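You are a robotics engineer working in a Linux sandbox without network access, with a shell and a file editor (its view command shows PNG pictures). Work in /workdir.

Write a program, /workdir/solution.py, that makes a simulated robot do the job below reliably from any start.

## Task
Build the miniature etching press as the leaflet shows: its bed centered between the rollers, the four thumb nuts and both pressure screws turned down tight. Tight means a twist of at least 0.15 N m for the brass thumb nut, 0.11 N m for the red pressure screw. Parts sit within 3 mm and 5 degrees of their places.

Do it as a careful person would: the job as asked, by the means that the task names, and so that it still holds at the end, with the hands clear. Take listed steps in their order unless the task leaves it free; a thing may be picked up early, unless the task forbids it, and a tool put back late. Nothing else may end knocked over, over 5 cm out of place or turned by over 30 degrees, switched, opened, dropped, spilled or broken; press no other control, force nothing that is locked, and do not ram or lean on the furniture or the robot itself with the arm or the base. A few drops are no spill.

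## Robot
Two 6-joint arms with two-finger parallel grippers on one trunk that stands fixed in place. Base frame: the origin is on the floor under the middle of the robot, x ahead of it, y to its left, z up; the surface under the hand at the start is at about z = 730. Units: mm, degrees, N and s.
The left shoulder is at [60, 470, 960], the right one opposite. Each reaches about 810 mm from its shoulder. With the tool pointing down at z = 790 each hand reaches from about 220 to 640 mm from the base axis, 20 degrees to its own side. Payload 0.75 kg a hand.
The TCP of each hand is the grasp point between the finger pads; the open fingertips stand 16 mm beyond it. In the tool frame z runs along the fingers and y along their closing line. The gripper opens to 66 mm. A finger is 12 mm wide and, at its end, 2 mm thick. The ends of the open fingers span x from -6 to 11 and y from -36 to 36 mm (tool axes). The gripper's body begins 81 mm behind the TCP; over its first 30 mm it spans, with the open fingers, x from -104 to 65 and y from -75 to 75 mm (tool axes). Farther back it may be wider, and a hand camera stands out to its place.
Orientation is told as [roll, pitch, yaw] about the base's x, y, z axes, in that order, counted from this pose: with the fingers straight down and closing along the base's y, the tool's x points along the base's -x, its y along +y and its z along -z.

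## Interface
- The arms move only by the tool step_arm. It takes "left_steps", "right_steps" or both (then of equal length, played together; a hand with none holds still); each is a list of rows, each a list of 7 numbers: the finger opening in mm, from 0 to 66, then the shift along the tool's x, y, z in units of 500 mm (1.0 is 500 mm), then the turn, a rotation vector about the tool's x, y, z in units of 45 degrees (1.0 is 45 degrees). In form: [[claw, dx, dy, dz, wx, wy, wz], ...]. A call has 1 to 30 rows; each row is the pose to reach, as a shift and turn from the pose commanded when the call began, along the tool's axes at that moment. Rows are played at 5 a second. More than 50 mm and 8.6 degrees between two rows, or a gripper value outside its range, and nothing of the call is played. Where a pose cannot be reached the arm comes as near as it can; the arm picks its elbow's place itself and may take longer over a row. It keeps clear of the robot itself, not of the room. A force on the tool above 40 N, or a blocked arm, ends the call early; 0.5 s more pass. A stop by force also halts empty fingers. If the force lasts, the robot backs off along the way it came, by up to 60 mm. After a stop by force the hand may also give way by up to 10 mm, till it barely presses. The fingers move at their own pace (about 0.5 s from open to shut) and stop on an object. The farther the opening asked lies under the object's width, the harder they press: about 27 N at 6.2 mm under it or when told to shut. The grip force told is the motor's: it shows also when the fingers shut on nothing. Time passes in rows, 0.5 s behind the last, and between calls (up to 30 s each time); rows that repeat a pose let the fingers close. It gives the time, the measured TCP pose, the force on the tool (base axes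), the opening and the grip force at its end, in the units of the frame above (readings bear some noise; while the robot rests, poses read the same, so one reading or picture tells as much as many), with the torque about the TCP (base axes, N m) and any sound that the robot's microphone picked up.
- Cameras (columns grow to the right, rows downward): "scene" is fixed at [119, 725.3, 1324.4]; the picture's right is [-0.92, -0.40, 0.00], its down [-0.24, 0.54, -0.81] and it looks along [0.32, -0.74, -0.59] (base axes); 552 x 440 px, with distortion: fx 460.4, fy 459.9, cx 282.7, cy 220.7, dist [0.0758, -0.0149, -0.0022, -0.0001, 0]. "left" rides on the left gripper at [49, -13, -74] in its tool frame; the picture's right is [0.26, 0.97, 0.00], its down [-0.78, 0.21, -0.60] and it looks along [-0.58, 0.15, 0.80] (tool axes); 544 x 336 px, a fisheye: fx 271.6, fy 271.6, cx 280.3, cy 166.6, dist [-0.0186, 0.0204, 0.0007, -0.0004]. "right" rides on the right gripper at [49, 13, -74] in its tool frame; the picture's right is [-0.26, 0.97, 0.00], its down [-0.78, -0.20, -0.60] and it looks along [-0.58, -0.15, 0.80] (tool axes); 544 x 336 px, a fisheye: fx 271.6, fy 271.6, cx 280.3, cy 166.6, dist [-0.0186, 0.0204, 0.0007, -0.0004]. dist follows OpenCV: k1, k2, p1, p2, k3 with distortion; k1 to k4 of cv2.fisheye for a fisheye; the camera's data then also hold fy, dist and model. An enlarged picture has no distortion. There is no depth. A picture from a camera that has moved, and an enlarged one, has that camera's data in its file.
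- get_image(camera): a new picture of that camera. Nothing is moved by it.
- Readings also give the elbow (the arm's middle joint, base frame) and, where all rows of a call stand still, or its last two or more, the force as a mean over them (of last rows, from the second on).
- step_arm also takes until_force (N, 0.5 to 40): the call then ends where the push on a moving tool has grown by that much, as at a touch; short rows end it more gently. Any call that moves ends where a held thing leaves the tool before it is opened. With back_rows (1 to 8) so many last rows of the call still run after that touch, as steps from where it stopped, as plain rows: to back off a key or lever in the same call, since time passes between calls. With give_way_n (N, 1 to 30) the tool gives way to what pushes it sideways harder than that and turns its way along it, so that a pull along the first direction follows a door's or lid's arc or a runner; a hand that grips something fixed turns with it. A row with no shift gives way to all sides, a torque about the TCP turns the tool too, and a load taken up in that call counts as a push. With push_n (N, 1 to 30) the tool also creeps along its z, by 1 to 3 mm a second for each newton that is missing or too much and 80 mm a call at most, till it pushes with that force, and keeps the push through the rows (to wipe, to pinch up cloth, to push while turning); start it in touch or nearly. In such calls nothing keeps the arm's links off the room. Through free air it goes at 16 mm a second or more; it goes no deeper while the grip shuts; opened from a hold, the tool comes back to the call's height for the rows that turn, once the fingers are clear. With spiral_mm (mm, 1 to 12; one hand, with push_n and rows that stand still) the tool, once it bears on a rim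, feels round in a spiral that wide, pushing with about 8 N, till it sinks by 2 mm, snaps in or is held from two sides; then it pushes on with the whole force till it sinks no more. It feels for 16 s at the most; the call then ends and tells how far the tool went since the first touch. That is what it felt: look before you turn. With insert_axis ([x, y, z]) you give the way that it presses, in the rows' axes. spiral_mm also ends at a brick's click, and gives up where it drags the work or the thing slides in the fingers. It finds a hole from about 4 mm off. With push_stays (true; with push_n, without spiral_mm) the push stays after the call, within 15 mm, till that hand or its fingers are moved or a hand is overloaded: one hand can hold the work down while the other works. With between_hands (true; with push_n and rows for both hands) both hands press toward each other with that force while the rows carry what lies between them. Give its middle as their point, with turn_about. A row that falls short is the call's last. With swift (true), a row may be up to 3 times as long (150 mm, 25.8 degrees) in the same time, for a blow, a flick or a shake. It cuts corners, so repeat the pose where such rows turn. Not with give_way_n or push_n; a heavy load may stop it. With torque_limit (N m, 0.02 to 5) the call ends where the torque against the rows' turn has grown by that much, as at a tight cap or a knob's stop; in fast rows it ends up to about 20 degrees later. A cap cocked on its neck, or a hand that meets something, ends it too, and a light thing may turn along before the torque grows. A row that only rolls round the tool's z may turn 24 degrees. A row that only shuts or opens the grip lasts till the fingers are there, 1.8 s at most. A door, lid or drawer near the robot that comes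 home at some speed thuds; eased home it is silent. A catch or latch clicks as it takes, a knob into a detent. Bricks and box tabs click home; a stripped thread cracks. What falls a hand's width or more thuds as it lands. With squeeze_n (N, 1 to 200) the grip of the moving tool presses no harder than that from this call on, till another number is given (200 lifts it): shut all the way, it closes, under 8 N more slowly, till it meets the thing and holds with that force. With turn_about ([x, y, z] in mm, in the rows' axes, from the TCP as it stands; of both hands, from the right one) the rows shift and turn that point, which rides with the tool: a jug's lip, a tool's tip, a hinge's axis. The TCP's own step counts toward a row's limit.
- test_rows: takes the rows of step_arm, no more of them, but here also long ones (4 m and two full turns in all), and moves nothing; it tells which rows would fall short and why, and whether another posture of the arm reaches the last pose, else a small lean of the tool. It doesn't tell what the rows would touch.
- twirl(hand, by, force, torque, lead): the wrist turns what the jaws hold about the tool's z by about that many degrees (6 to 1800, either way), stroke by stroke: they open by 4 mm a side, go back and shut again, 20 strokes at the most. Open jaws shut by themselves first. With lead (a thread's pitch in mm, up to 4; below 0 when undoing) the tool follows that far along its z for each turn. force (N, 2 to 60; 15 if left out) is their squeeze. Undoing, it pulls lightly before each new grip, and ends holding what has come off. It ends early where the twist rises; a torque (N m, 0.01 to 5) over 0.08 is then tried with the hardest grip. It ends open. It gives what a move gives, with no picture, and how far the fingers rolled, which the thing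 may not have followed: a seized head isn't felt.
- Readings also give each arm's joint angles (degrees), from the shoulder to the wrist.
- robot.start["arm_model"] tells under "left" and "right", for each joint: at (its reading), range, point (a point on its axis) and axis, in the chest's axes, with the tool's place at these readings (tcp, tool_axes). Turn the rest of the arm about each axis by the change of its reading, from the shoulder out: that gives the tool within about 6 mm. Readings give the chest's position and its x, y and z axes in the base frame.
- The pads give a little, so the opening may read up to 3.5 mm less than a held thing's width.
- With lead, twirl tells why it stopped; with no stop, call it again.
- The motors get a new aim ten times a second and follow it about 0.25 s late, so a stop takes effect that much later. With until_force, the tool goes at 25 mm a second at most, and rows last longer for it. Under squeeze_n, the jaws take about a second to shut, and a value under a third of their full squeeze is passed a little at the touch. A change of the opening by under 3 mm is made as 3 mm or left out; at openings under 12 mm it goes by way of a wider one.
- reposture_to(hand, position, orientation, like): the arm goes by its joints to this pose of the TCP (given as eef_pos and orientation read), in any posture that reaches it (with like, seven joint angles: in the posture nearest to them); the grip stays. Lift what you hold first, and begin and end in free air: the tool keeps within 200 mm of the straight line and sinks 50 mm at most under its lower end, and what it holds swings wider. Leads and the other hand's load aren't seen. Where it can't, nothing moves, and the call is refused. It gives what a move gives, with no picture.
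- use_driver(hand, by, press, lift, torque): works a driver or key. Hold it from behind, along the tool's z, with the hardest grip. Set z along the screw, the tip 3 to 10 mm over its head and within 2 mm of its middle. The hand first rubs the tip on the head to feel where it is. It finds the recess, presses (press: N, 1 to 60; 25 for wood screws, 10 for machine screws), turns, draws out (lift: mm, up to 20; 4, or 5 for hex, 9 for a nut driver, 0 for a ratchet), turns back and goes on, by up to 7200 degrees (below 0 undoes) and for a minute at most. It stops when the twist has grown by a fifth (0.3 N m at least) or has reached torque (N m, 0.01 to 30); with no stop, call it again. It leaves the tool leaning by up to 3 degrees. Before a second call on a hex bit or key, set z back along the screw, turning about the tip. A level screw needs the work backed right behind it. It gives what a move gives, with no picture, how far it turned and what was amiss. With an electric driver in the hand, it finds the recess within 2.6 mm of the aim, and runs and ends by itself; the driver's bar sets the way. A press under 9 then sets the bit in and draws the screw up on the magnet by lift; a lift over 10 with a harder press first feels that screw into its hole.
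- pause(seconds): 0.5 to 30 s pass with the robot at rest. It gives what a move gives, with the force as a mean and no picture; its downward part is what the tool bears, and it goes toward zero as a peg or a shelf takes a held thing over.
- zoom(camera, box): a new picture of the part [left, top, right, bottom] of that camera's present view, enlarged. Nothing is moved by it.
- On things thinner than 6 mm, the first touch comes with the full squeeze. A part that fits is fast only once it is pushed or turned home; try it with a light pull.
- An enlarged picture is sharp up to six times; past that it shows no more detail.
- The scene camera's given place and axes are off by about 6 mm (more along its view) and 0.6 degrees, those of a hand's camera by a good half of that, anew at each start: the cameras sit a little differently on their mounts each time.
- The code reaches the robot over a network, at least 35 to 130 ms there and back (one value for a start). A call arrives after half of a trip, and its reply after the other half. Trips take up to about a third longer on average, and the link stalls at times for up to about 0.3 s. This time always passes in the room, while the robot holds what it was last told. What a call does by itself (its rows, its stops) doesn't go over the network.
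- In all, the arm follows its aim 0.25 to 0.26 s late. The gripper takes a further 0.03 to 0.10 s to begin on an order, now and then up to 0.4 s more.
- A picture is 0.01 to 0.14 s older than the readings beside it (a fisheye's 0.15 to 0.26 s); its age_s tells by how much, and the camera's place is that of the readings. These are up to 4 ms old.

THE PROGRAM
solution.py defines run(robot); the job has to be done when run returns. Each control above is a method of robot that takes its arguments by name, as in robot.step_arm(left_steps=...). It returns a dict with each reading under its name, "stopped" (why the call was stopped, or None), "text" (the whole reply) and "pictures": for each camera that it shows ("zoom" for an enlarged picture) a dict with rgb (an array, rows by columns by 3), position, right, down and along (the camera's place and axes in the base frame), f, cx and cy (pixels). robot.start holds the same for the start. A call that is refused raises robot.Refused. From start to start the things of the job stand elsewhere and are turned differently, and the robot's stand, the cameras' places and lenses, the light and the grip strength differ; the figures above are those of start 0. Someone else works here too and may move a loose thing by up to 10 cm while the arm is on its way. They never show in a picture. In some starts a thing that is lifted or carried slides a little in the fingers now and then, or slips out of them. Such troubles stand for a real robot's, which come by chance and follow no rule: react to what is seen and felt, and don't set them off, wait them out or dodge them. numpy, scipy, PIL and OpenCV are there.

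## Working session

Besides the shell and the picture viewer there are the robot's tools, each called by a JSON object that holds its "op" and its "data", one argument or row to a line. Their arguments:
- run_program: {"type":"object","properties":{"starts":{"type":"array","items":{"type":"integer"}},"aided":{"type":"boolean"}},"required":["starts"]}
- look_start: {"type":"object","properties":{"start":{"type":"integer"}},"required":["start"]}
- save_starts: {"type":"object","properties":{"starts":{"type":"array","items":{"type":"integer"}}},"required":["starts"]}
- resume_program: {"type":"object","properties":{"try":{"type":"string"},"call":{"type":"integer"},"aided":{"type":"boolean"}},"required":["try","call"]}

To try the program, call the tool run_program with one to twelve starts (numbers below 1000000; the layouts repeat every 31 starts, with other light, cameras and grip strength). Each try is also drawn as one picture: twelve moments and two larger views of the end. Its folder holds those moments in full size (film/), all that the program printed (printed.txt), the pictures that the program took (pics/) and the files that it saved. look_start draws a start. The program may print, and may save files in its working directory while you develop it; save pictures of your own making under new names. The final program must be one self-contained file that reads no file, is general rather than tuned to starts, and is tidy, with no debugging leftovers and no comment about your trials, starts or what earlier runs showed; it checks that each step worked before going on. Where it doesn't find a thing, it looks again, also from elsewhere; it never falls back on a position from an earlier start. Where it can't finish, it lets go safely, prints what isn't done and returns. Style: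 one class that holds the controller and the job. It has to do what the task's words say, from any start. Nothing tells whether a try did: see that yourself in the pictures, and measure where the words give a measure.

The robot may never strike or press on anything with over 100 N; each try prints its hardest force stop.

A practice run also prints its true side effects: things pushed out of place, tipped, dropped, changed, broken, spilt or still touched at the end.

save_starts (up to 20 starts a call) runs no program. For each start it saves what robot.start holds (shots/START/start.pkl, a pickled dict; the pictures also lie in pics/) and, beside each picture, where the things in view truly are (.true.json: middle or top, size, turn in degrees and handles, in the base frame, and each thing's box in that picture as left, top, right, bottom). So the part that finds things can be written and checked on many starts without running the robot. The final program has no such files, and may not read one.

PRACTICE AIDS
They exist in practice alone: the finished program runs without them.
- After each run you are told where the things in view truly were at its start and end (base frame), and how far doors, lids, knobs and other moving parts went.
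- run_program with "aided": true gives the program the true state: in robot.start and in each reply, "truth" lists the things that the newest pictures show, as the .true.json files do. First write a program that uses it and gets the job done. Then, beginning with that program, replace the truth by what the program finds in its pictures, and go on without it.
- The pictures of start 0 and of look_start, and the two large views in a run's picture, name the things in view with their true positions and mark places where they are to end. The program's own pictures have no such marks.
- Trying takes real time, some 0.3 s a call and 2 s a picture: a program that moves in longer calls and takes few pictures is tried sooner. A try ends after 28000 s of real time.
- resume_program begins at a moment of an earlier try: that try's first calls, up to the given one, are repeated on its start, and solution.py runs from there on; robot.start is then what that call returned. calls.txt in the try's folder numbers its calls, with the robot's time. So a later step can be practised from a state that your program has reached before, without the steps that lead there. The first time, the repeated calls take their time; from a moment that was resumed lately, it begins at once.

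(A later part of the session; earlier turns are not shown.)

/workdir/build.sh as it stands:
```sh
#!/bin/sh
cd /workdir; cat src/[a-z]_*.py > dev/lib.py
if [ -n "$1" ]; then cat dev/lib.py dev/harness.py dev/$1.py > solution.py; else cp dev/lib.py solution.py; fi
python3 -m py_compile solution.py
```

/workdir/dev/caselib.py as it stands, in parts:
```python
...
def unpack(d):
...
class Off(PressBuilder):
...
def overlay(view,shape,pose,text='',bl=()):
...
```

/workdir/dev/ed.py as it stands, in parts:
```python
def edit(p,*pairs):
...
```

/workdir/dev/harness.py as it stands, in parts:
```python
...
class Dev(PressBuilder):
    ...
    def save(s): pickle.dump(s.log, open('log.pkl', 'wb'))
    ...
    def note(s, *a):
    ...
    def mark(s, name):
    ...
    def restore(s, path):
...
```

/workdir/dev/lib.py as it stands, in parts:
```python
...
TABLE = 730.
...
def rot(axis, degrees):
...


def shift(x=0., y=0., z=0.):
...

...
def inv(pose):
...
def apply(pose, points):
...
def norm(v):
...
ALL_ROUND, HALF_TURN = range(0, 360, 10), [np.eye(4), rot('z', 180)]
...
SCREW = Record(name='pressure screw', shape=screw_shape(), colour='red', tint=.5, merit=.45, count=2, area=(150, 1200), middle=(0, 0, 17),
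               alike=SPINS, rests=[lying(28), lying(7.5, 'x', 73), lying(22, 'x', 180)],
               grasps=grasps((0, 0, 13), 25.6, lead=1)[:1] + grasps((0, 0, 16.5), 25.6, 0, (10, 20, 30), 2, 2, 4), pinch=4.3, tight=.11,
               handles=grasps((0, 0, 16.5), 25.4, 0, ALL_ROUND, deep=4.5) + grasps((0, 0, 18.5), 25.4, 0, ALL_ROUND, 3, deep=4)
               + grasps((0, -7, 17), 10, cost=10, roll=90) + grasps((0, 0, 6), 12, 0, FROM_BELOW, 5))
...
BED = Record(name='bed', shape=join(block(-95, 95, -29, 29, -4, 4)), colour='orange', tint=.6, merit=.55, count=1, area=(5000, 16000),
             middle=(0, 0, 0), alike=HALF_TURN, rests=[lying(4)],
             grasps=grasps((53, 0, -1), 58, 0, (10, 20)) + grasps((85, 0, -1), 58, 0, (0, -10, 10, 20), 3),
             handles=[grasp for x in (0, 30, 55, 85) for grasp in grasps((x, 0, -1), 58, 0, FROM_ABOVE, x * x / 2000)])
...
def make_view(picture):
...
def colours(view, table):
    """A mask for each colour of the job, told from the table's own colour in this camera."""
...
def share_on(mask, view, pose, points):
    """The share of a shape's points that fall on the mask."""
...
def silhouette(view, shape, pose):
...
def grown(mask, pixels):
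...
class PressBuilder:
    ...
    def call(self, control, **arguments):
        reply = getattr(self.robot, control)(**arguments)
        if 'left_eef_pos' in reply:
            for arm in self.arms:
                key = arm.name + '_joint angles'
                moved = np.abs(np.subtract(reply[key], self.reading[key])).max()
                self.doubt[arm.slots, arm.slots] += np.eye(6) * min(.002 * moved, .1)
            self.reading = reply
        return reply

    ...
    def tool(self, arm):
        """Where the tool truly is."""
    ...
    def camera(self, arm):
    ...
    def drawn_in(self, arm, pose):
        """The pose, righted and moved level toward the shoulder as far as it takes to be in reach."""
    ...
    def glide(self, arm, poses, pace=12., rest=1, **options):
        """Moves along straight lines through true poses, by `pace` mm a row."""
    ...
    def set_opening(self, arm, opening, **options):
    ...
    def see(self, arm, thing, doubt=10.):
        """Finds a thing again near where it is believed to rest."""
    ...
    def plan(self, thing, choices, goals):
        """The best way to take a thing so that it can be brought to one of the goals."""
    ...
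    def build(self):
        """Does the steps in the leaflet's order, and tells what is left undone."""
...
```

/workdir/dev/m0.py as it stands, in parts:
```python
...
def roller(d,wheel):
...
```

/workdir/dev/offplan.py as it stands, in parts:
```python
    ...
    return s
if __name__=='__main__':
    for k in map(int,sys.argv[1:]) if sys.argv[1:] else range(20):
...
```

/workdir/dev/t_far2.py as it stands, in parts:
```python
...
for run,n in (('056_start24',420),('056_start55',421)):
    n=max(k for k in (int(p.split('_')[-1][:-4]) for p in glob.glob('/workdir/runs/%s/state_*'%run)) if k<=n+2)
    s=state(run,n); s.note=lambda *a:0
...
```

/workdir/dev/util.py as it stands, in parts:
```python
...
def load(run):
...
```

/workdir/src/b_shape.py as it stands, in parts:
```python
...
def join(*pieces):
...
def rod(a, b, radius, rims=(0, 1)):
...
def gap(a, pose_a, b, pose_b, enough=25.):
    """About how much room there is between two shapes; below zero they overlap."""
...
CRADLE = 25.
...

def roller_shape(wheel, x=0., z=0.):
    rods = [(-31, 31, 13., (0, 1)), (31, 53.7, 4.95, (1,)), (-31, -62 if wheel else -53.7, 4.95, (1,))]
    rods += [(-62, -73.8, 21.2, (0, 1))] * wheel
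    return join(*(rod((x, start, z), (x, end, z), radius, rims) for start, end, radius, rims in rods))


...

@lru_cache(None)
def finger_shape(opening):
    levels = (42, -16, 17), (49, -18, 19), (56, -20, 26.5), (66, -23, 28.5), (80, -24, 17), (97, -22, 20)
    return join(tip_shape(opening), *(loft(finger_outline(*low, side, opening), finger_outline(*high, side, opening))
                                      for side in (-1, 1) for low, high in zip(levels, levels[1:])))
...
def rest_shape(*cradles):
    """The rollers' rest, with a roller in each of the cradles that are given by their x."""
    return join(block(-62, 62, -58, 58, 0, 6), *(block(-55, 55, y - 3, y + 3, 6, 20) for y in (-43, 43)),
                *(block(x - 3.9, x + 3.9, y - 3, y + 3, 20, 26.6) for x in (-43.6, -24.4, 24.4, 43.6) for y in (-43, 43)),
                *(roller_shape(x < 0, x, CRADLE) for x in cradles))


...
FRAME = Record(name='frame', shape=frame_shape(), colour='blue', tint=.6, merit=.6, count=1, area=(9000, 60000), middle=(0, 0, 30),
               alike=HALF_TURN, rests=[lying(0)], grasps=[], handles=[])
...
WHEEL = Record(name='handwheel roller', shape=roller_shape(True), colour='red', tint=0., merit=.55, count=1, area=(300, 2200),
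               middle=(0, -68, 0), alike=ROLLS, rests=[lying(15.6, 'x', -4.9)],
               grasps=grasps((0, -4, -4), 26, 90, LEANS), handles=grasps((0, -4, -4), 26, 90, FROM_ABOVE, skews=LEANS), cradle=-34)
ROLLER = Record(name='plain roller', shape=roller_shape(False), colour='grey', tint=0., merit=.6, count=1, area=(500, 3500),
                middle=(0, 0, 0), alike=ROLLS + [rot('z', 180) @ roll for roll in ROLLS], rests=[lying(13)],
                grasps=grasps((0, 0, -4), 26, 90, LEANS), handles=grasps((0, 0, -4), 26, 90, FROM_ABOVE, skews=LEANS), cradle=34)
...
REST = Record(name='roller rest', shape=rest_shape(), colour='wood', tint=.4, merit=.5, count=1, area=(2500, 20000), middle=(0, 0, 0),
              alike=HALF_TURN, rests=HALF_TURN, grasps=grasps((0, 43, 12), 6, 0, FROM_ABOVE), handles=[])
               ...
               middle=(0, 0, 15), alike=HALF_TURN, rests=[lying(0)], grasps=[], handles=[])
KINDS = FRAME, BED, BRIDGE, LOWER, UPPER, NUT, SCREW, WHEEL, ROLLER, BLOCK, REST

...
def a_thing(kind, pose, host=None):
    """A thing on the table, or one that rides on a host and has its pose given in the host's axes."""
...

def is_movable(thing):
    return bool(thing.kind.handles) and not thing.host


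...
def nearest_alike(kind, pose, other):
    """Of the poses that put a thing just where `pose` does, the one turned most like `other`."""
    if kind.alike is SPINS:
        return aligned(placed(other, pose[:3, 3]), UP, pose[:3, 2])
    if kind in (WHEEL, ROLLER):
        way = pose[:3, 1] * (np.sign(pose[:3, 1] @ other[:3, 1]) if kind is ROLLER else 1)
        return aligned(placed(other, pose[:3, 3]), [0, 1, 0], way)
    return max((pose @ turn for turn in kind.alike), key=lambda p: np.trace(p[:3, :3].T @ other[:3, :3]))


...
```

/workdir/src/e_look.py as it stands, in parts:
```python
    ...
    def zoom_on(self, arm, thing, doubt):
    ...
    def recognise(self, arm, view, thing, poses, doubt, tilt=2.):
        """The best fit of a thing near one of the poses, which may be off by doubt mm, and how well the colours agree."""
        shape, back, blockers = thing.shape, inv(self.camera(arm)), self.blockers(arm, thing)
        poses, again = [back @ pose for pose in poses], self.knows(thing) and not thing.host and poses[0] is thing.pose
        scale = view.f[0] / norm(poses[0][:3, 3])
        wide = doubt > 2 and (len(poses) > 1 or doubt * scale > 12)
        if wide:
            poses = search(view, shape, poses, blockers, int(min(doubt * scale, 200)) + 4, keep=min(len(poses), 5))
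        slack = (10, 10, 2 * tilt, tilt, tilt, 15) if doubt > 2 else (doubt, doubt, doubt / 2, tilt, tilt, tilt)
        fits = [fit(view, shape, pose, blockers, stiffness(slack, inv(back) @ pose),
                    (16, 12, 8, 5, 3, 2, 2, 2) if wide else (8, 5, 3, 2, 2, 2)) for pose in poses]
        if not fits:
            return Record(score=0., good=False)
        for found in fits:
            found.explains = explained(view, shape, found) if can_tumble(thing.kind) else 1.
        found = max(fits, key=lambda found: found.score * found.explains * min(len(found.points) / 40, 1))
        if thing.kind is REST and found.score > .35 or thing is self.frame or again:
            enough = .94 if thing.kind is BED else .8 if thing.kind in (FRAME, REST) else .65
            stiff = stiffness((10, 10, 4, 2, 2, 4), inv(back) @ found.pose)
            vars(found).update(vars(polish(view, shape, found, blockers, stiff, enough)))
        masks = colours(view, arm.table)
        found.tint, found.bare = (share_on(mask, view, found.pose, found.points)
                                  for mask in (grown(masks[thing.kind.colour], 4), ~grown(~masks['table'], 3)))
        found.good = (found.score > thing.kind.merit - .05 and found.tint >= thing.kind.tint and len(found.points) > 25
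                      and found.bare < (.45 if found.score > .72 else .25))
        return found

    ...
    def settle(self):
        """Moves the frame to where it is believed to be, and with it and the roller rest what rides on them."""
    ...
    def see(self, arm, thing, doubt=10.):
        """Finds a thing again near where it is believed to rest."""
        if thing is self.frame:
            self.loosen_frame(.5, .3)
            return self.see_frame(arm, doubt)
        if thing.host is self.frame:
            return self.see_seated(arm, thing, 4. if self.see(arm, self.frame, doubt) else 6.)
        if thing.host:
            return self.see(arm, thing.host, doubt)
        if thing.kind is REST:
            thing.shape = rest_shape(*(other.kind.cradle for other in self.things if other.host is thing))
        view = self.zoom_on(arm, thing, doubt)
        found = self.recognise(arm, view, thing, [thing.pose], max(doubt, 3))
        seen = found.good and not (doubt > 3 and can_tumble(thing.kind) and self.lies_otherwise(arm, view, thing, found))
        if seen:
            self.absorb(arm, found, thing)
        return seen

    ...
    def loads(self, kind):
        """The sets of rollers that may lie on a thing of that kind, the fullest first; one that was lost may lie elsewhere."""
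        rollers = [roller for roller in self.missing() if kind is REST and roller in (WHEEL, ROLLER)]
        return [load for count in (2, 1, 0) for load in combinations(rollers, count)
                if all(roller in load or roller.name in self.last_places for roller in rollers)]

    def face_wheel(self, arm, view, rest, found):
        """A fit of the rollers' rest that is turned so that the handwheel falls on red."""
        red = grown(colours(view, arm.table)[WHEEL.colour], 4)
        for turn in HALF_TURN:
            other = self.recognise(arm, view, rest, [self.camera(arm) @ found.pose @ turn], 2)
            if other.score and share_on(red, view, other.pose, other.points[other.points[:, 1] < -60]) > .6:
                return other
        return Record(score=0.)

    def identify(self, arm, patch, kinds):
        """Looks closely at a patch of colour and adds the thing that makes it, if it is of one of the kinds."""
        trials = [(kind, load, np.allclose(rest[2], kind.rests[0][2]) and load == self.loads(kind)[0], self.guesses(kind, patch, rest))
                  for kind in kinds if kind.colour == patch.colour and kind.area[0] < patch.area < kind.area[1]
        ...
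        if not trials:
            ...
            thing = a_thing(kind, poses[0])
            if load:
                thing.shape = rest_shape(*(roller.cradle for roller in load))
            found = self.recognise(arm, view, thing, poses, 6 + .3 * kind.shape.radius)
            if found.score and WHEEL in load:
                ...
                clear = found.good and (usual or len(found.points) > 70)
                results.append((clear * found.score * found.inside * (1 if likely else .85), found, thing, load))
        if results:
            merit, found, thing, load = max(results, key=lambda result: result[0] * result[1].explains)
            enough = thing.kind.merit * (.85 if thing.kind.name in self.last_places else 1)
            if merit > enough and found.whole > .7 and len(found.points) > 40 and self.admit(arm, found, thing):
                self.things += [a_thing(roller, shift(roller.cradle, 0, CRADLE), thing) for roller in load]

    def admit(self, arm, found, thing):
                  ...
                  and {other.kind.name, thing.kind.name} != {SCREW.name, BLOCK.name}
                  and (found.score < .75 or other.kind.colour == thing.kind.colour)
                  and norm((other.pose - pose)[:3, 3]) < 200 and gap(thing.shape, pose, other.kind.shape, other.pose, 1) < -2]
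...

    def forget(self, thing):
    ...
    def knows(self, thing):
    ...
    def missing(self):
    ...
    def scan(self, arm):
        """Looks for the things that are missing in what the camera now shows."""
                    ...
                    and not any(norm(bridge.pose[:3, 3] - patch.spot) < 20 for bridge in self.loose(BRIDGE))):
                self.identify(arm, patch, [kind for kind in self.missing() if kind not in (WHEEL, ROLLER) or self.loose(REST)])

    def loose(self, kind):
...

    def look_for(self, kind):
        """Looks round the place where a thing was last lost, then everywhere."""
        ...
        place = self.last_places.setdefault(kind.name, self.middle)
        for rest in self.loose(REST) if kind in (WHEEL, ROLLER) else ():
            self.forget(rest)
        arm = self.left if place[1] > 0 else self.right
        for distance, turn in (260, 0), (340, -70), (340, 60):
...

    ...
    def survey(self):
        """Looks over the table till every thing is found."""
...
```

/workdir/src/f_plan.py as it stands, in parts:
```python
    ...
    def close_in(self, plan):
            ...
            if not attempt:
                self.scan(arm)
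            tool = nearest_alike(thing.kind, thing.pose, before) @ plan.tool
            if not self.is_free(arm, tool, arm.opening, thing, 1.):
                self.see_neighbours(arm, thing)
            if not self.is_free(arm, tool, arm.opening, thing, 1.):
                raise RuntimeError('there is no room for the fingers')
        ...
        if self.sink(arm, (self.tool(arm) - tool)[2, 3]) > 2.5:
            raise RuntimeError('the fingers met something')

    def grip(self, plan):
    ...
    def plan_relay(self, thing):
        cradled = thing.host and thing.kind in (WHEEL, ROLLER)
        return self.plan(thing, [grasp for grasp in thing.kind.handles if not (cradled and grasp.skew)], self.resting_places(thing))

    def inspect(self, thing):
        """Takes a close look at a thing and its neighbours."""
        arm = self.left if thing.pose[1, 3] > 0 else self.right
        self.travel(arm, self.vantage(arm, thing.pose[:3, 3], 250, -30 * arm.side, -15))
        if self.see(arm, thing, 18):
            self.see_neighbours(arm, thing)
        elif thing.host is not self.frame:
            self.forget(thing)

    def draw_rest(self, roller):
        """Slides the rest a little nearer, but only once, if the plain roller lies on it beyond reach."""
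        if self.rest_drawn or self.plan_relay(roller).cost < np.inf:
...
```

View /workdir/pics/a.png

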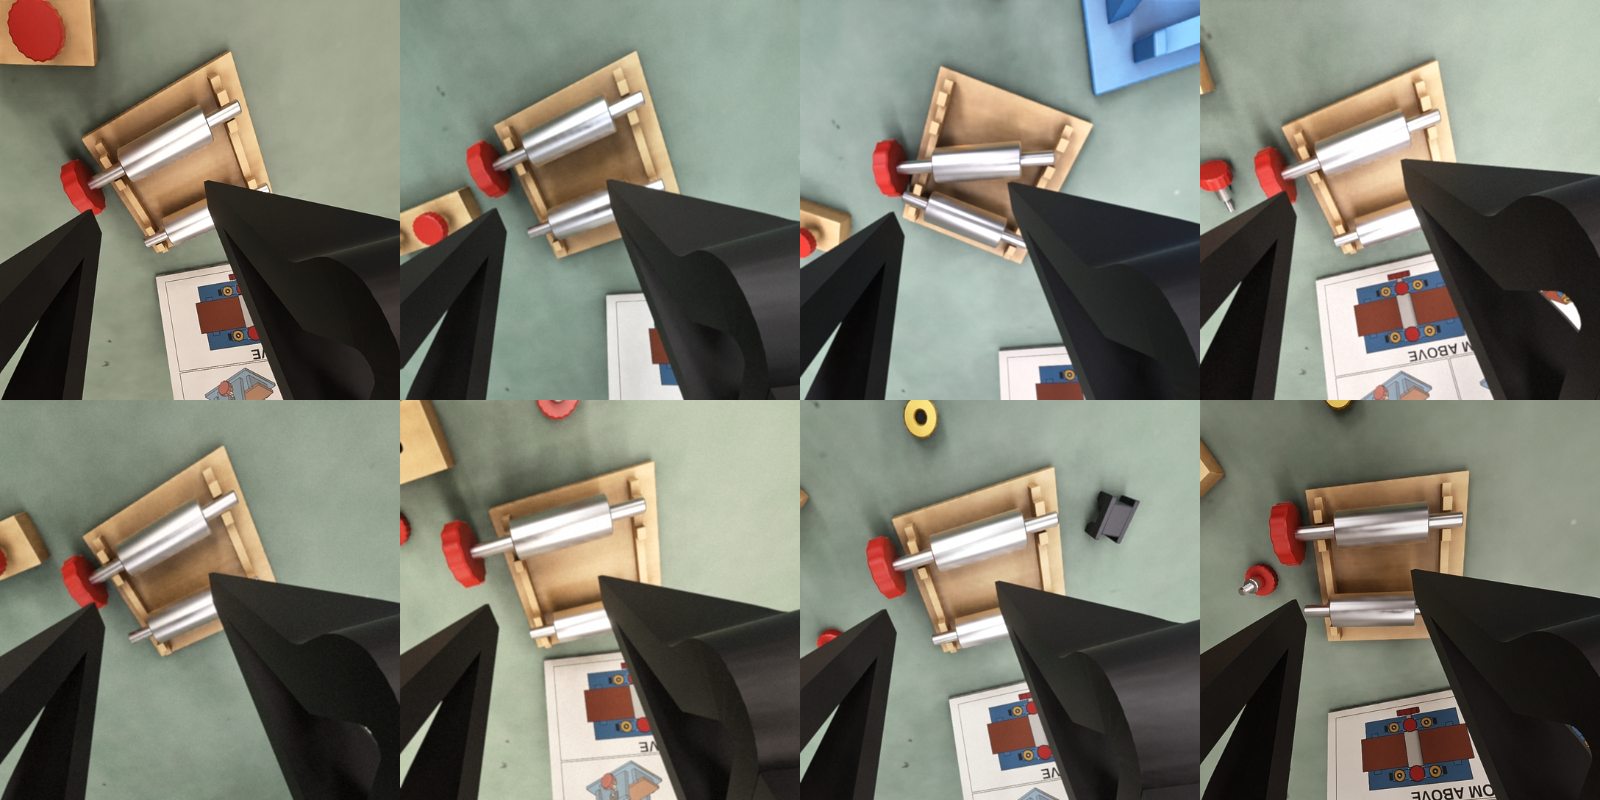

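```bash
cd /workdir; cp -r src dev/src_ctx11; cat dev/ed.py; cat dev/replay.py | head -40; cat dev/caselib.py | head -60; python3 - <<'E'
exec(open('dev/ed.py').read())
edit('src/b_shape.py',
("def roller_shape(wheel, x=0., z=0.):","def roller_shape(wheel, pose=np.eye(4)):"),
("rod((x, start, z), (x, end, z), radius, rims)","rod(*apply(pose, [(0, start, 0), (0, end, 0)]), radius, rims)"),
('''@lru_cache(None)
def rest_shape(*cradles):
    """The rollers' rest, with a roller in each of the cradles that are given by their x."""
''','''def rest_shape():
'''),
("""for y in (-43, 43)),
                *(roller_shape(x < 0, x, CRADLE) for x in cradles))
""","""for y in (-43, 43)))
"""),
('''def is_movable(thing):''','''def laden(rollers):
    """The shape of the rest with these rollers on it."""
    return join(REST.shape, *(roller_shape(roller.kind is WHEEL, roller.seat) for roller in rollers))


def is_movable(thing):'''),
("KINDS = FRAME,","ROLLERS = WHEEL, ROLLER\nKINDS = FRAME,"),
("    if kind in (WHEEL, ROLLER):","    if kind in ROLLERS:"))
edit('src/f_plan.py',("thing.kind in (WHEEL, ROLLER)","thing.kind in ROLLERS"))
edit('src/e_look.py',
("thing.shape = rest_shape(*(other.kind.cradle for other in self.things if other.host is thing))","thing.shape = laden(other for other in self.things if other.host is thing)"),
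("and found.bare < (.45 if found.score > .72 else .25))","and found.bare < (.45 if found.score > .72 or thing.kind in ROLLERS else .25))"),
("if kind is REST and roller in (WHEEL, ROLLER)]","if kind is REST and roller in ROLLERS]"),
("""            if load:
                thing.shape = rest_shape(*(roller.cradle for roller in load))
""","""            riders = [a_thing(roller, shift(roller.cradle, 0, CRADLE), thing) for roller in load]
            if riders:
                thing.shape = laden(riders)
"""),
("found, thing, load))\n","found, thing, riders))\n"),
("merit, found, thing, load = max","merit, found, thing, riders = max"),
("""                self.things += [a_thing(roller, shift(roller.cradle, 0, CRADLE), thing) for roller in load]
""","""                self.things += [rider for rider in riders if rider.kind.name not in self.last_places]
                self.settle()
"""),
("and (found.score < .75 or other.kind.colour == thing.kind.colour)","and (found.score < .75 or other.kind.colour == thing.kind.colour or thing.kind in ROLLERS)"),
("if kind not in (WHEEL, ROLLER) or self.loose(REST)])","if kind not in ROLLERS or self.loose(REST)])"),
("""        for rest in self.loose(REST) if kind in (WHEEL, ROLLER) else ():
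            self.forget(rest)
""",""),
("""                self.scan(arm)
        if kind in self.missing():
            self.survey()
""","""                self.scan(arm)
                self.search_rest(turn)
        if kind in self.missing():
            self.survey()
"""),
("""                        self.scan(arm)
            if not self.missing():
""","""                        self.scan(arm)
            self.search_rest(turn)
            if not self.missing():
"""),
("""    def look_for(self, kind):""",'''    def find_rider(self, arm, view, rest, kind):
        """Adds a roller of that kind if one lies anywhere on the rest."""
        masks, fits = colours(view, arm.table), []
        for x in range(-51, 52, 17):
            rider = a_thing(kind, shift(x, 0, CRADLE + 2), rest)
            found = self.recognise(arm, view, rider, [rider.pose @ rot('z', turn) for turn in range(-45, 46, 5)], 14, 3)
            if found.good:
                rider.pose = self.camera(arm) @ found.pose
                rider.seat, wheel = inv(rest.pose) @ rider.pose, found.points[found.points[:, 1] < -60]
                found.wood = (masks['wood'] | masks['table'])[silhouette(view, kind.shape, found.pose)].mean()
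                found.red = share_on(grown(masks['red'], 4), view, found.pose, wheel)
                found.room = min([gap(kind.shape, rider.pose, other.kind.shape, other.pose) for other in self.things if other.host is rest] + [25])
                found.rest = gap(kind.shape, rider.pose, REST.shape, rest.pose)
                fits.append((found, rider))
        return fits

    def search_rest(self, turn):
        """Looks on the rest for rollers that are missing; one that has fallen there may lie anyhow."""

    def look_for(self, kind):'''))
E
./build.sh full; ls runs/060_start4 | grep state; ls runs/059_start86 | grep state
```

```text
def edit(p,*pairs):
    p='/workdir/'+p; s=open(p).read()
    for a,b in pairs:
        if isinstance(a,tuple):
            i=s.index(a[0]); j=s.index(a[1],i) if a[1] else len(s); s=s[:i]+b+s[j:]
        else:
            assert a in s,(p,a); s=s.replace(a,b)
    open(p,'w').write(s)
"""Offline robot that replays a log (same call sequence) for perception debugging."""
import pickle,cv2,numpy as np,glob
class Refused(Exception): pass
class Replay:
    Refused=Refused
    def __init__(s,run):
        s.L=pickle.load(open(glob.glob(f'/workdir/runs/{run}*')[0]+'/log.pkl','rb'));s.i=0;s.start=s.out(s.L[0])
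    def out(s,e):
        d=dict(e[3]);d['pictures']={c:{**p,'rgb':cv2.imdecode(p['png'],1)[:,:,::-1]} for c,p in d['pics'].items()};return d
    def __getattr__(s,name):
        def f(**kw):
            s.i+=1;e=s.L[s.i];assert e[1]==name,(s.i,e[1],name);return s.out(e)
        return f
import sys,os,io,glob,copy; sys.path.insert(0,'/workdir/dev')
exec(open(os.environ.get('LIB','/workdir/dev/lib.py')).read()); exec(open('/workdir/dev/harness.py').read())
from util import mont
def unpack(d):
    d=dict(d); d['pictures']={c:{**p,'rgb':cv2.imdecode(p['png'],1)[:,:,::-1]} for c,p in d['pics'].items()}; return d
class Off(PressBuilder):
    def call(s,control,**kw): return s.reply
def cases(pattern='*'):
    for f in sorted(glob.glob('/workdir/dev/cases_%s.pkl'%pattern)):
        C,start=pickle.load(open(f,'rb')); lens=make_view(unpack(start)['pictures']['left'])
        for c in C: c['lens']=lens; c['name']='%s:%d'%(c['run'].split('start')[1],c['n']); yield c
def setup(c):
    class Un(pickle.Unpickler):
        def persistent_load(self,k): return c['lens'] if k=='lens' else NAMED[k[6:]].shape if k.startswith('shape ') else NAMED[k]
    st,x=Un(io.BytesIO(c['state'])).load(); s=Off.__new__(Off); s.__dict__.update(st); s.reply=unpack(c['entry']); x=Record(**x)
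    x.view=make_view(s.reply['pictures']['zoom']); tr=c['entry'].get('truth') or []; tr=sum(tr.values(),[]) if isinstance(tr,dict) else tr
    at=x.patch.spot if x.what=='id' else x.thing.pose[:3,3]
    x.true=min(tr,key=lambda t:norm(np.subtract(t['centre'],at)[:2]),default=None)
    if x.true and norm(np.subtract(x.true['centre'],at)[:2])>32: x.true=None
    return s,x
def overlay(view,shape,pose,text='',bl=()):
    im=(255*(view.rgb/255.)**.75).astype(np.uint8)
    if shape is not None:
        p,_,_=visible(view,shape,pose,bl,5)
        for u in project(view,apply(pose,p)) if len(p) else (): cv2.circle(im,(int(u[0]*16),int(u[1]*16)),10,(255,0,0),-1,cv2.LINE_AA,4)
        u=project(view,pose[:3,3])[0]; h=int(1.25*shape.radius*view.f[0]/norm(pose[:3,3]))
        im=cv2.resize(cv2.getRectSubPix(im,(2*h,2*h),tuple(map(float,u))),(320,320),interpolation=cv2.INTER_CUBIC)
    else: im=cv2.resize(im,(320,320))
    cv2.putText(im,text,(2,14),0,.45,(0,0,0),3); cv2.putText(im,text,(2,14),0,.45,(255,255,0),1); return im
state_111.pkl
state_183.pkl
state_235.pkl
state_39.pkl
state_210.pkl
state_248.pkl
state_311.pkl
state_354.pkl
state_39.pkl
state_391.pkl
state_89.pkl
state_949.pkl
state_953.pkl
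```

```bash
cd /workdir; cat > dev/t_rider.py <<'E'
exec(open('/workdir/dev/caselib.py').read())
import time
def at(run,state,n):
    d='/workdir/runs/'+run; L=pickle.load(open(d+'/log.pkl','rb'))
    state=state or max(int(f.split('_')[-1][:-4]) for f in glob.glob(d+'/state_*'))
    s=Off.__new__(Off); Dev.restore(s,d+'/state_%d.pkl'%state)
    e=[e for e in L if e[0]==n][0]; s.reply=unpack(e[3]); s.reading=[x for x in L if x[0]<=n and 'left_eef_pos' in x[3]][-1][3]; s.belief=e[4]['belief']; s.settle()
    tr=e[3].get('truth') or []; s.tr=sum(tr.values(),[]) if isinstance(tr,dict) else tr
    return s
if __name__=='__main__':
  ims=[]
  for st,n in {0:235,2:249,4:241,5:271,6:254,7:189,8:299,10:251}.items():
    s=at('060_start%d'%st,0,n); rest=s.loose(REST)[0]; a=s.right
    print('== start',st,'see',s.see(a,rest,18),[k.name for k in s.missing()])
    T={t['name']:t for t in s.tr}; R=[t for k,t in T.items() if 'rest' in k][0]
    print('  true',[(k,(inv(rest.pose)[:3,:3]@(np.subtract(t['centre'],[*R['centre'][:2],TABLE]))).round(1),round(t['yaw']-R['yaw'],1)) for k,t in T.items() if 'roller' in k and 'rest' not in k])
    view=make_view(s.reply['pictures']['zoom'])
    for kind in ROLLERS:
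        if kind in s.missing():
            t=time.time(); F=s.find_rider(a,view,rest,kind)
            for f,r in F: print('  ',kind.name,'s%.2f n%d w%.2f wood%.2f red%.2f room%.1f rest%.1f'%(f.score,len(f.points),f.whole,f.wood,f.red,f.room,f.rest),r.seat[:3,3],r.seat[:3,1])
            print('  time %.1f'%(time.time()-t))
            if F: f,r=max(F,key=lambda x:x[0].score); ims.append(overlay(view,kind.shape,f.pose,'%d'%st))
  while len(ims)%4: ims.append(ims[0]*0)
  cv2.imwrite('/workdir/pics/a.png',np.vstack([np.hstack(ims[i:i+4]) for i in range(0,len(ims),4)])[:,:,::-1])
E
python3 dev/t_rider.py
```

```text
== start 0 see True ['handwheel roller']
  true [('handwheel roller', array([-35. , -13.4,  25. ]), 0.0), ('plain steel roller', array([33.3, -2.7, 25. ]), 0.0)]
   handwheel roller s0.87 n176 w0.92 wood0.10 red1.00 room25.0 rest-1.8 [-34.3   -3.58  24.16] [ 0.01  1.   -0.03]
   handwheel roller s0.87 n176 w0.92 wood0.10 red1.00 room25.0 rest-2.1 [-34.21  -3.68  23.87] [ 0.01  1.   -0.03]
   handwheel roller s0.87 n177 w0.92 wood0.10 red1.00 room25.0 rest-2.6 [-34.09  -3.77  23.52] [ 0.01  1.   -0.03]
  time 1.0
== start 2 see True ['pressure screw', 'plain roller']
  true [('handwheel roller', array([-33.6, -10.9,  25. ]), 0.0), ('plain steel roller', array([24.2, -6.6, 32. ]), 0.0)]
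   plain roller s0.78 n75 w0.62 wood0.11 red0.00 room-0.7 rest0.4 [-33.69  -0.67  25.44] [-0.  1.  0.]
   plain roller s0.96 n45 w0.37 wood0.12 red0.00 room-0.6 rest0.4 [-33.7   -0.51  25.73] [-0.  1.  0.]
   plain roller s0.78 n55 w0.61 wood0.07 red0.00 room24.6 rest-3.6 [24.82 -6.71 27.9 ] [0.03 1.   0.01]
   plain roller s0.77 n56 w0.62 wood0.08 red0.00 room24.7 rest-3.3 [24.59 -6.73 27.63] [-0.    1.    0.01]
   plain roller s0.78 n49 w0.54 wood0.06 red0.00 room24.4 rest-3.7 [26.5  -8.51 23.17] [ 0.04  1.   -0.  ]
  time 0.8
== start 4 see True ['pressure screw', 'handwheel roller']
  true [('handwheel roller', array([ -7.7, -17.8,  25. ]), 25.0), ('plain steel roller', array([34.3, -2. , 25. ]), 1.0)]
   handwheel roller s0.78 n147 w0.97 wood0.14 red0.80 room1.2 rest-1.6 [-12.66  -7.8   24.81] [-0.42  0.91  0.04]
   handwheel roller s0.78 n147 w0.97 wood0.13 red0.84 room1.2 rest-1.9 [-12.47  -7.94  24.2 ] [-0.42  0.91  0.03]
   handwheel roller s0.79 n145 w0.97 wood0.13 red0.91 room1.6 rest-2.4 [-12.22  -8.13  23.25] [-0.42  0.91  0.02]
   handwheel roller s0.53 n63 w0.44 wood0.46 red0.12 room-11.0 rest-9.4 [23.76 18.44 26.22] [-0.07  1.    0.  ]
   handwheel roller s0.53 n71 w0.50 wood0.28 red0.49 room-6.8 rest-2.3 [33.24  6.71 24.93] [-0.01  1.    0.  ]
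  time 1.0
== start 5 see True ['pressure screw', 'handwheel roller']
  true [('handwheel roller', array([-33.9, -15.3,  25. ]), 0.0), ('plain steel roller', array([34.1, -0.8, 25. ]), 0.0)]
   handwheel roller s0.80 n163 w0.85 wood0.09 red1.00 room25.0 rest-3.9 [-33.83  -4.54  22.56] [ 0.02  1.   -0.04]
   handwheel roller s0.81 n163 w0.85 wood0.09 red1.00 room25.0 rest-4.2 [-33.76  -4.56  22.28] [ 0.02  1.   -0.04]
   handwheel roller s0.82 n161 w0.85 wood0.09 red1.00 room25.0 rest-4.6 [-33.68  -4.64  21.94] [ 0.02  1.   -0.04]
  time 0.9
== start 6 see True ['pressure screw', 'plain roller']
  true [('handwheel roller', array([-33.6, -12.3,  25. ]), 0.0), ('plain steel roller', array([22.6, -8.4, 32. ]), -2.0)]
   plain roller s0.74 n70 w0.58 wood0.13 red0.00 room-1.5 rest0.5 [-33.88  -0.49  26.54] [-0.  1.  0.]
   plain roller s0.88 n44 w0.37 wood0.11 red0.00 room-2.0 rest-1.6 [-33.19  -1.45  23.4 ] [-0.  1.  0.]
   plain roller s0.85 n53 w0.58 wood0.12 red0.00 room23.5 rest-1.0 [22.46 -7.62 30.8 ] [0.01 1.   0.01]
   plain roller s0.87 n53 w0.58 wood0.11 red0.00 room23.2 rest-2.8 [23.35 -8.37 28.86] [0.02 1.   0.  ]
  time 0.7
== start 7 see True ['handwheel roller']
  true [('handwheel roller', array([-44.1, -19.8,  32. ]), 0.0), ('plain steel roller', array([34. , -2.2, 25. ]), 0.0)]
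   handwheel roller s0.77 n191 w0.99 wood0.07 red1.00 room25.0 rest-4.1 [-42.84  -9.37  28.96] [ 0.01  1.   -0.03]
   handwheel roller s0.78 n191 w0.99 wood0.07 red1.00 room25.0 rest-4.2 [-42.79  -9.45  28.71] [ 0.01  1.   -0.03]
  time 0.9
== start 8 see True ['pressure screw', 'plain roller']
  true [('handwheel roller', array([-34.4, -11.8,  25. ]), 0.0), ('plain steel roller', array([34.9, -4.2, 25. ]), 0.0)]
   plain roller s0.76 n61 w0.55 wood0.11 red0.00 room-2.7 rest-0.9 [-35.4   -1.33  26.27] [ 0.01  1.   -0.01]
   plain roller s0.89 n44 w0.40 wood0.11 red0.00 room-3.1 rest-2.5 [-34.35  -0.98  21.87] [0. 1. 0.]
   plain roller s0.84 n45 w0.54 wood0.11 red0.00 room25.0 rest-0.7 [31.07 -2.33 29.66] [-0.02  1.    0.02]
   plain roller s0.91 n43 w0.52 wood0.10 red0.00 room25.0 rest0.0 [33.58 -3.23 25.38] [-0.01  1.    0.01]
   plain roller s0.90 n40 w0.49 wood0.10 red0.00 room25.0 rest-4.0 [36.16 -4.17 20.94] [ 0.    1.   -0.01]
  time 0.8
== start 10 see True ['pressure screw', 'plain roller']
  true [('handwheel roller', array([-32.6, -11.9,  25. ]), 0.0), ('plain steel roller', array([ 25.1, -12.5,  32. ]), -1.0)]
   plain roller s0.62 n70 w0.62 wood0.17 red0.00 room-1.5 rest-0.2 [-33.94  -1.43  24.9 ] [ 0.    1.   -0.01]
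   plain roller s0.92 n61 w0.73 wood0.13 red0.00 room23.7 rest-1.9 [ 24.57 -10.83  30.67] [0.02 1.   0.01]
   plain roller s0.92 n61 w0.73 wood0.13 red0.00 room24.0 rest-2.2 [ 24.97 -11.18  29.51] [0.02 1.   0.  ]
  time 0.7
```

```bash
cd /workdir; python3 - <<'E'
exec(open('dev/ed.py').read())
edit('src/e_look.py',
(("    def find_rider(","    def look_for("),'''    def find_rider(self, arm, rest, kind):
        """Adds a roller of that kind if one lies on the rest, in a cradle or not."""
        view, best = self.zoom_on(arm, rest, 20), Record(score=0., riders=[])
        masks, turns = colours(view, arm.table), range(0, 360 if kind is WHEEL else 180, 5)
        for x in range(-51, 52, 17):
            rider = a_thing(kind, shift(x, 0, CRADLE + 2), rest)
            found = self.recognise(arm, view, rider, [rider.pose @ rot('z', turn) for turn in turns], 14, 3)
            if (found.good and found.score > best.score and (kind is ROLLER or self.shows_wheel(arm, view, found))
                    and (masks['wood'] | masks['table'])[silhouette(view, kind.shape, found.pose)].mean() < .4):
                rider = a_thing(kind, inv(rest.pose) @ self.camera(arm) @ found.pose, rest)
                if all(norm((other.pose - rider.pose)[:3, 3]) > 22 for other in self.things if other.host is rest):
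                    best = Record(score=found.score, riders=[rider])
        self.things += best.riders

    def search_rest(self, turn):
        """Looks on the rest for missing rollers; for the plain one only when it can't be mistaken for the other."""
        for rest in self.loose(REST) if any(kind in ROLLERS for kind in self.missing()) else ():
            arm = self.inspect(rest, turn)
            for kind in ROLLERS:
                if self.knows(rest) and kind in self.missing() and (kind is WHEEL or WHEEL not in self.missing()):
                    self.find_rider(arm, rest, kind)

'''),
(("    def face_wheel(","    def identify("),'''    def shows_wheel(self, arm, view, found):
        red = grown(colours(view, arm.table)[WHEEL.colour], 4)
        return share_on(red, view, found.pose, found.points[found.points[:, 1] < -60]) > .6

    def face_wheel(self, arm, view, rest, found):
        """A fit of the rollers' rest that is turned so that the handwheel falls on red."""
        fits = (self.recognise(arm, view, rest, [self.camera(arm) @ found.pose @ turn], 2) for turn in HALF_TURN)
        return next((other for other in fits if other.score and self.shows_wheel(arm, view, other)), Record(score=0.))

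'''))
edit('src/f_plan.py',
("def inspect(self, thing):","def inspect(self, thing, turn=-30):"),
("250, -30 * arm.side, -15))","250, turn * arm.side, -15))"),
("""        elif thing.host is not self.frame:
            self.forget(thing)

    def draw_rest""","""        elif thing.host is not self.frame:
            self.forget(thing)
        return arm

    def draw_rest"""),
("""> 2.5:
            raise RuntimeError('the fingers met something')""","""> 2.5:
            if thing.kind in ROLLERS and thing.host is not self.frame:
                self.forget(thing)
            raise RuntimeError('the fingers met something')"""))
E
./build.sh full; W=170 dev/nt.sh 059_start86 391 445; W=170 dev/nt.sh 059_start61 395 440; ls runs/059_start61 | grep state
```

```text
391 see_seated True s0.88 bed [ 0.29 -0.41 45.8 ] tilt 0.8
391 seated 1 bed [ 0.29 -0.41 -1.4 ] 0.8 TRUE [-0. -1. 46.]
391 ==== MARK lay bed t 507.5
397 see roller rest s0.69 n544 t0.92 b0.03 [-7.26 9.19 3.92 2.79 0.92 0.69]
397 !!!! FAILED RuntimeError('the plain roller is out of reach') t 515.1 ['lay', 'fetch', 'relay']
400 rise 15 [-0.86 0.44 15.09]
400 -- take right plain roller [ 670.87 -140.25 755. ] cost 8.3 tilt 30 t 520.8
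403 see roller rest s0.78 n373 t0.98 b0.00 [ 3.02 -2.32 -2.23 -0.21 -0.27 -0.97]
405 hop err [-1.94 1.46 -3.57] [ 0.03 -0.07 -0.32] droop [ 0.24 0.47 1.06 -0.3 -0.07 0.12]
406 see roller rest s0.83 n221 t0.97 b0.00 [ 0.62 -0.49 0.04 -0.32 0.01 0.1 ]
407 hop err [-0.97 1.08 -0.88] [0.51 0.23 0.16] droop [ 0.26 0.78 0.43 -0.06 0.53 0.07]
408 see roller rest s0.83 n229 t0.97 b0.00 [ 0.17 -0.02 1.07 -0.24 -0.01 0.06]
409 hop err [-0.13 -0.9 -0.07] [-0.03 -0.02 -0.05] droop [ 0.23 0.61 0.77 -0.06 0.33 0.02]
410 see roller rest s0.84 n224 t0.97 b0.00 [-0.03 0.13 0.36 -0.11 -0.03 -0.06]
413 sink 19.9 short -0.3 moved [ 1.44 0.43 -20.18] F [-2.8, -1.4, 2.4]
415 rise 40 [-0.94 0.86 34.76]
416 held plain rol s0.88 n146 change [-0.02 -0.88 -2.42 1.22 0. -0.04] pos [ 3.64 -0.02 12.55] w 25.4
416 -- aside plain roller
420 held plain rol s0.90 n137 change [-0.11 0.03 -1.6 -2.08 0.02 0.34] pos [ 3.71 -0.13 14.15] w 25.2
421 hop err [-2.43 1.58 -3.25] [-0.01 0.28 0.17] droop [0.19 0.69 0.72 0.02 0.27 0.35]
424 sink 6.8 short 1.9 moved [ 1.31 -0.15 -4.9 ] F [-10.0, 0.6, 9.1]
428 rise 40 [ 0.96 0.14 40.98]
428 let go plain roller [0.2 0. 0.2] [ 0.2 -0.1 0. ] [0.2 0. 0. ] [ 1. -0.6 41.3]
429 NOT SEEN plain roller s0.66 n152 t0.34 b0.32 [ 4.03 -0.88 0.18 -0.73 0. 0.93]
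429 put at [ 520. -460. 743.]
429 !!!! FAILED RuntimeError('no plain roller can be found') t 560.2 ['lay', 'fetch']
432 rise 97 [-0.1 0.92 98.25]
435 see frame s0.85 n539 t0.90 b0.00 [-7.22 -2.9 -1.06 -0.13 0.53 7.25]
441 id -roller re s0.14 n412 b0.40 i0.85 t0.59 w0.63 [ 715.74 -586.08 730. ]
445 id -roller re s0.11 n547 b0.30 i0.78 t0.70 w1.00 [ 656.99 -583.3 730. ]
395 hop err [1.77 1.04 1.39] [ 0.21 -0.11 0.07] droop [ 0.33 1.06 -0.02 -0.76 0.27 0.4 ]
396 held plain rol s0.82 n121 change [ 0.07 0.01 -0.74 0.02 0.03 -0.16] pos [ 0.48 -0.13 13.55] w 25.1
397 see frame s0.79 n266 t0.73 b0.00 [ 0.31 0.19 -0.05 0.15 -0.29 -0.13]
399 hop err [-0.08 0.36 0.55] [ 0.21 -0.35 -0. ] droop [ 0.32 0.91 0.23 -0.65 0.01 0.32]
400 sink 4.3 short -0.5 moved [-0.7 -1.05 -4.9 ] F [-2.7, -3.2, -0.6]
400 inserted [-0.78 -0.67 0.46 0.01 0. -0.17]
404 rise 40 [15.64 -8.3 37.64]
404 let go plain roller [ 0.5 -0.8 -0.6] [-0.6 0.3 0.8] [-0.1 -0.1 0. ] [16.7 4.7 37.7]
405 see frame s0.80 n220 t0.80 b0.00 [ 0.2 0.04 1.35 -0.02 0.19 0.23]
406 see_seated True s0.82 plain roller [-3.07 -2.47 63.04] tilt 29.8
410 see frame s0.91 n328 t0.88 b0.00 [-2.13 -1.99 -3.22 -0.52 0.01 -0.19]
411 see_seated True s0.91 plain roller [-2.59 -1.97 65.22] tilt 29.8
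411 seated -2 plain roller [-2.59 -1.97 1.02] 1.2 TRUE [-2.1 -0.8 63. ]
411 !!!! FAILED RuntimeError("the plain roller isn't down in its place") t 541.6 ['lay', 'confirm']
413 -- take right plain roller [329.91 -18.32 795.22] cost 0.0 tilt 1 t 544.1
416 see frame s0.83 n281 t0.83 b0.00 [ 0.44 -0.5 -0.02 0.01 0.36 -0.09]
417 see_seated True s0.86 plain roller [-2.22 -1.65 65.88] tilt 29.9
419 hop err [-2.08 4.38 0.85] [ 0.16 -0.69 -0.07] droop [0.32 0.54 0.05 0.3 0.18 0.15]
420 see frame s0.81 n326 t0.84 b0.00 [ 0.53 0.49 0.4 -0.02 -0.26 -0.14]
421 see_seated True s0.91 plain roller [-2.32 -1.94 65.41] tilt 29.9
422 hop err [ 1.21 -1.44 0.48] [ 0.11 0.01 -0.15] droop [ 0.23 0.4 0.24 0.24 0.07 -0.01]
423 see frame s0.82 n334 t0.83 b0.00 [-0.07 -0.66 -0.23 -0.21 0.28 0.18]
424 see_seated True s0.89 plain roller [-2.27 -1.44 65.83] tilt 29.8
425 hop err [-0.95 0.29 0.31] [ 0.34 0.18 -0.14] droop [0.38 0.33 0.34 0. 0.02 0.14]
426 see frame s0.82 n311 t0.83 b0.00 [-0.22 0.5 0.78 0.09 0.08 0.07]
427 see_seated True s0.90 plain roller [-2.42 -1.76 65.32] tilt 29.8
429 sink 22.2 short -1.5 moved [ -0.04 -0.28 -23.73] F [-0.9, -0.6, 1.2]
431 rise 40 [-2.41 -0.76 36.28]
432 held plain rol s0.87 n194 change [ 0.09 0.17 0.09 0.24 0. -0.42] pos [ 3.41 0.09 10.15] w 25.1
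432 -- insert right plain roller [ 0. 0. 64.2] t 564.6
433 STOP stopped in row 2 (right hand): the held thing left the tool; the commanded pose is now the measured one
433 !!!! FAILED RuntimeError('stopped in row 2 (right hand): the held thing left the tool; the commanded pose is now the measured one') t 566.8 ['lay', 'insert', 'insert'
436 rise 11 [-0.39 -0.73 19.13]
state_213.pkl
state_252.pkl
state_293.pkl
state_332.pkl
state_366.pkl
state_39.pkl
state_91.pkl
state_989.pkl
state_993.pkl
```

```bash
cd /workdir; cat > dev/x24.py <<'E'
class Slippy(Dev):
    def take(s, plan):
        super().take(plan); a=plan.arm; k=plan.thing.kind.name
        if k in s.todrop:
            s.todrop.remove(k); h=s.rng.uniform(10,75); s.note(s.n,'#### DROP',k,h); print(s.n,'DROP',k,round(h+36))
            s.glide(a,[s.drawn_in(a,shift(z=h)@s.tool(a))],30,0)
            try: s.set_opening(a,min(a.span+4,66))
            except RuntimeError: pass
            s.set_opening(a,0); s.mark('dropped')
            raise RuntimeError('slip')
def run(robot):
    s=Slippy(robot); s.rng=np.random.default_rng(int(robot.start['left_eef_pos'][0]*10))
    s.todrop=[k.name for k in (WHEEL,ROLLER,BED,SCREW)]
    try: s.build()
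    finally: s.save()
E
./build.sh x24
```

```text
(no output)
```

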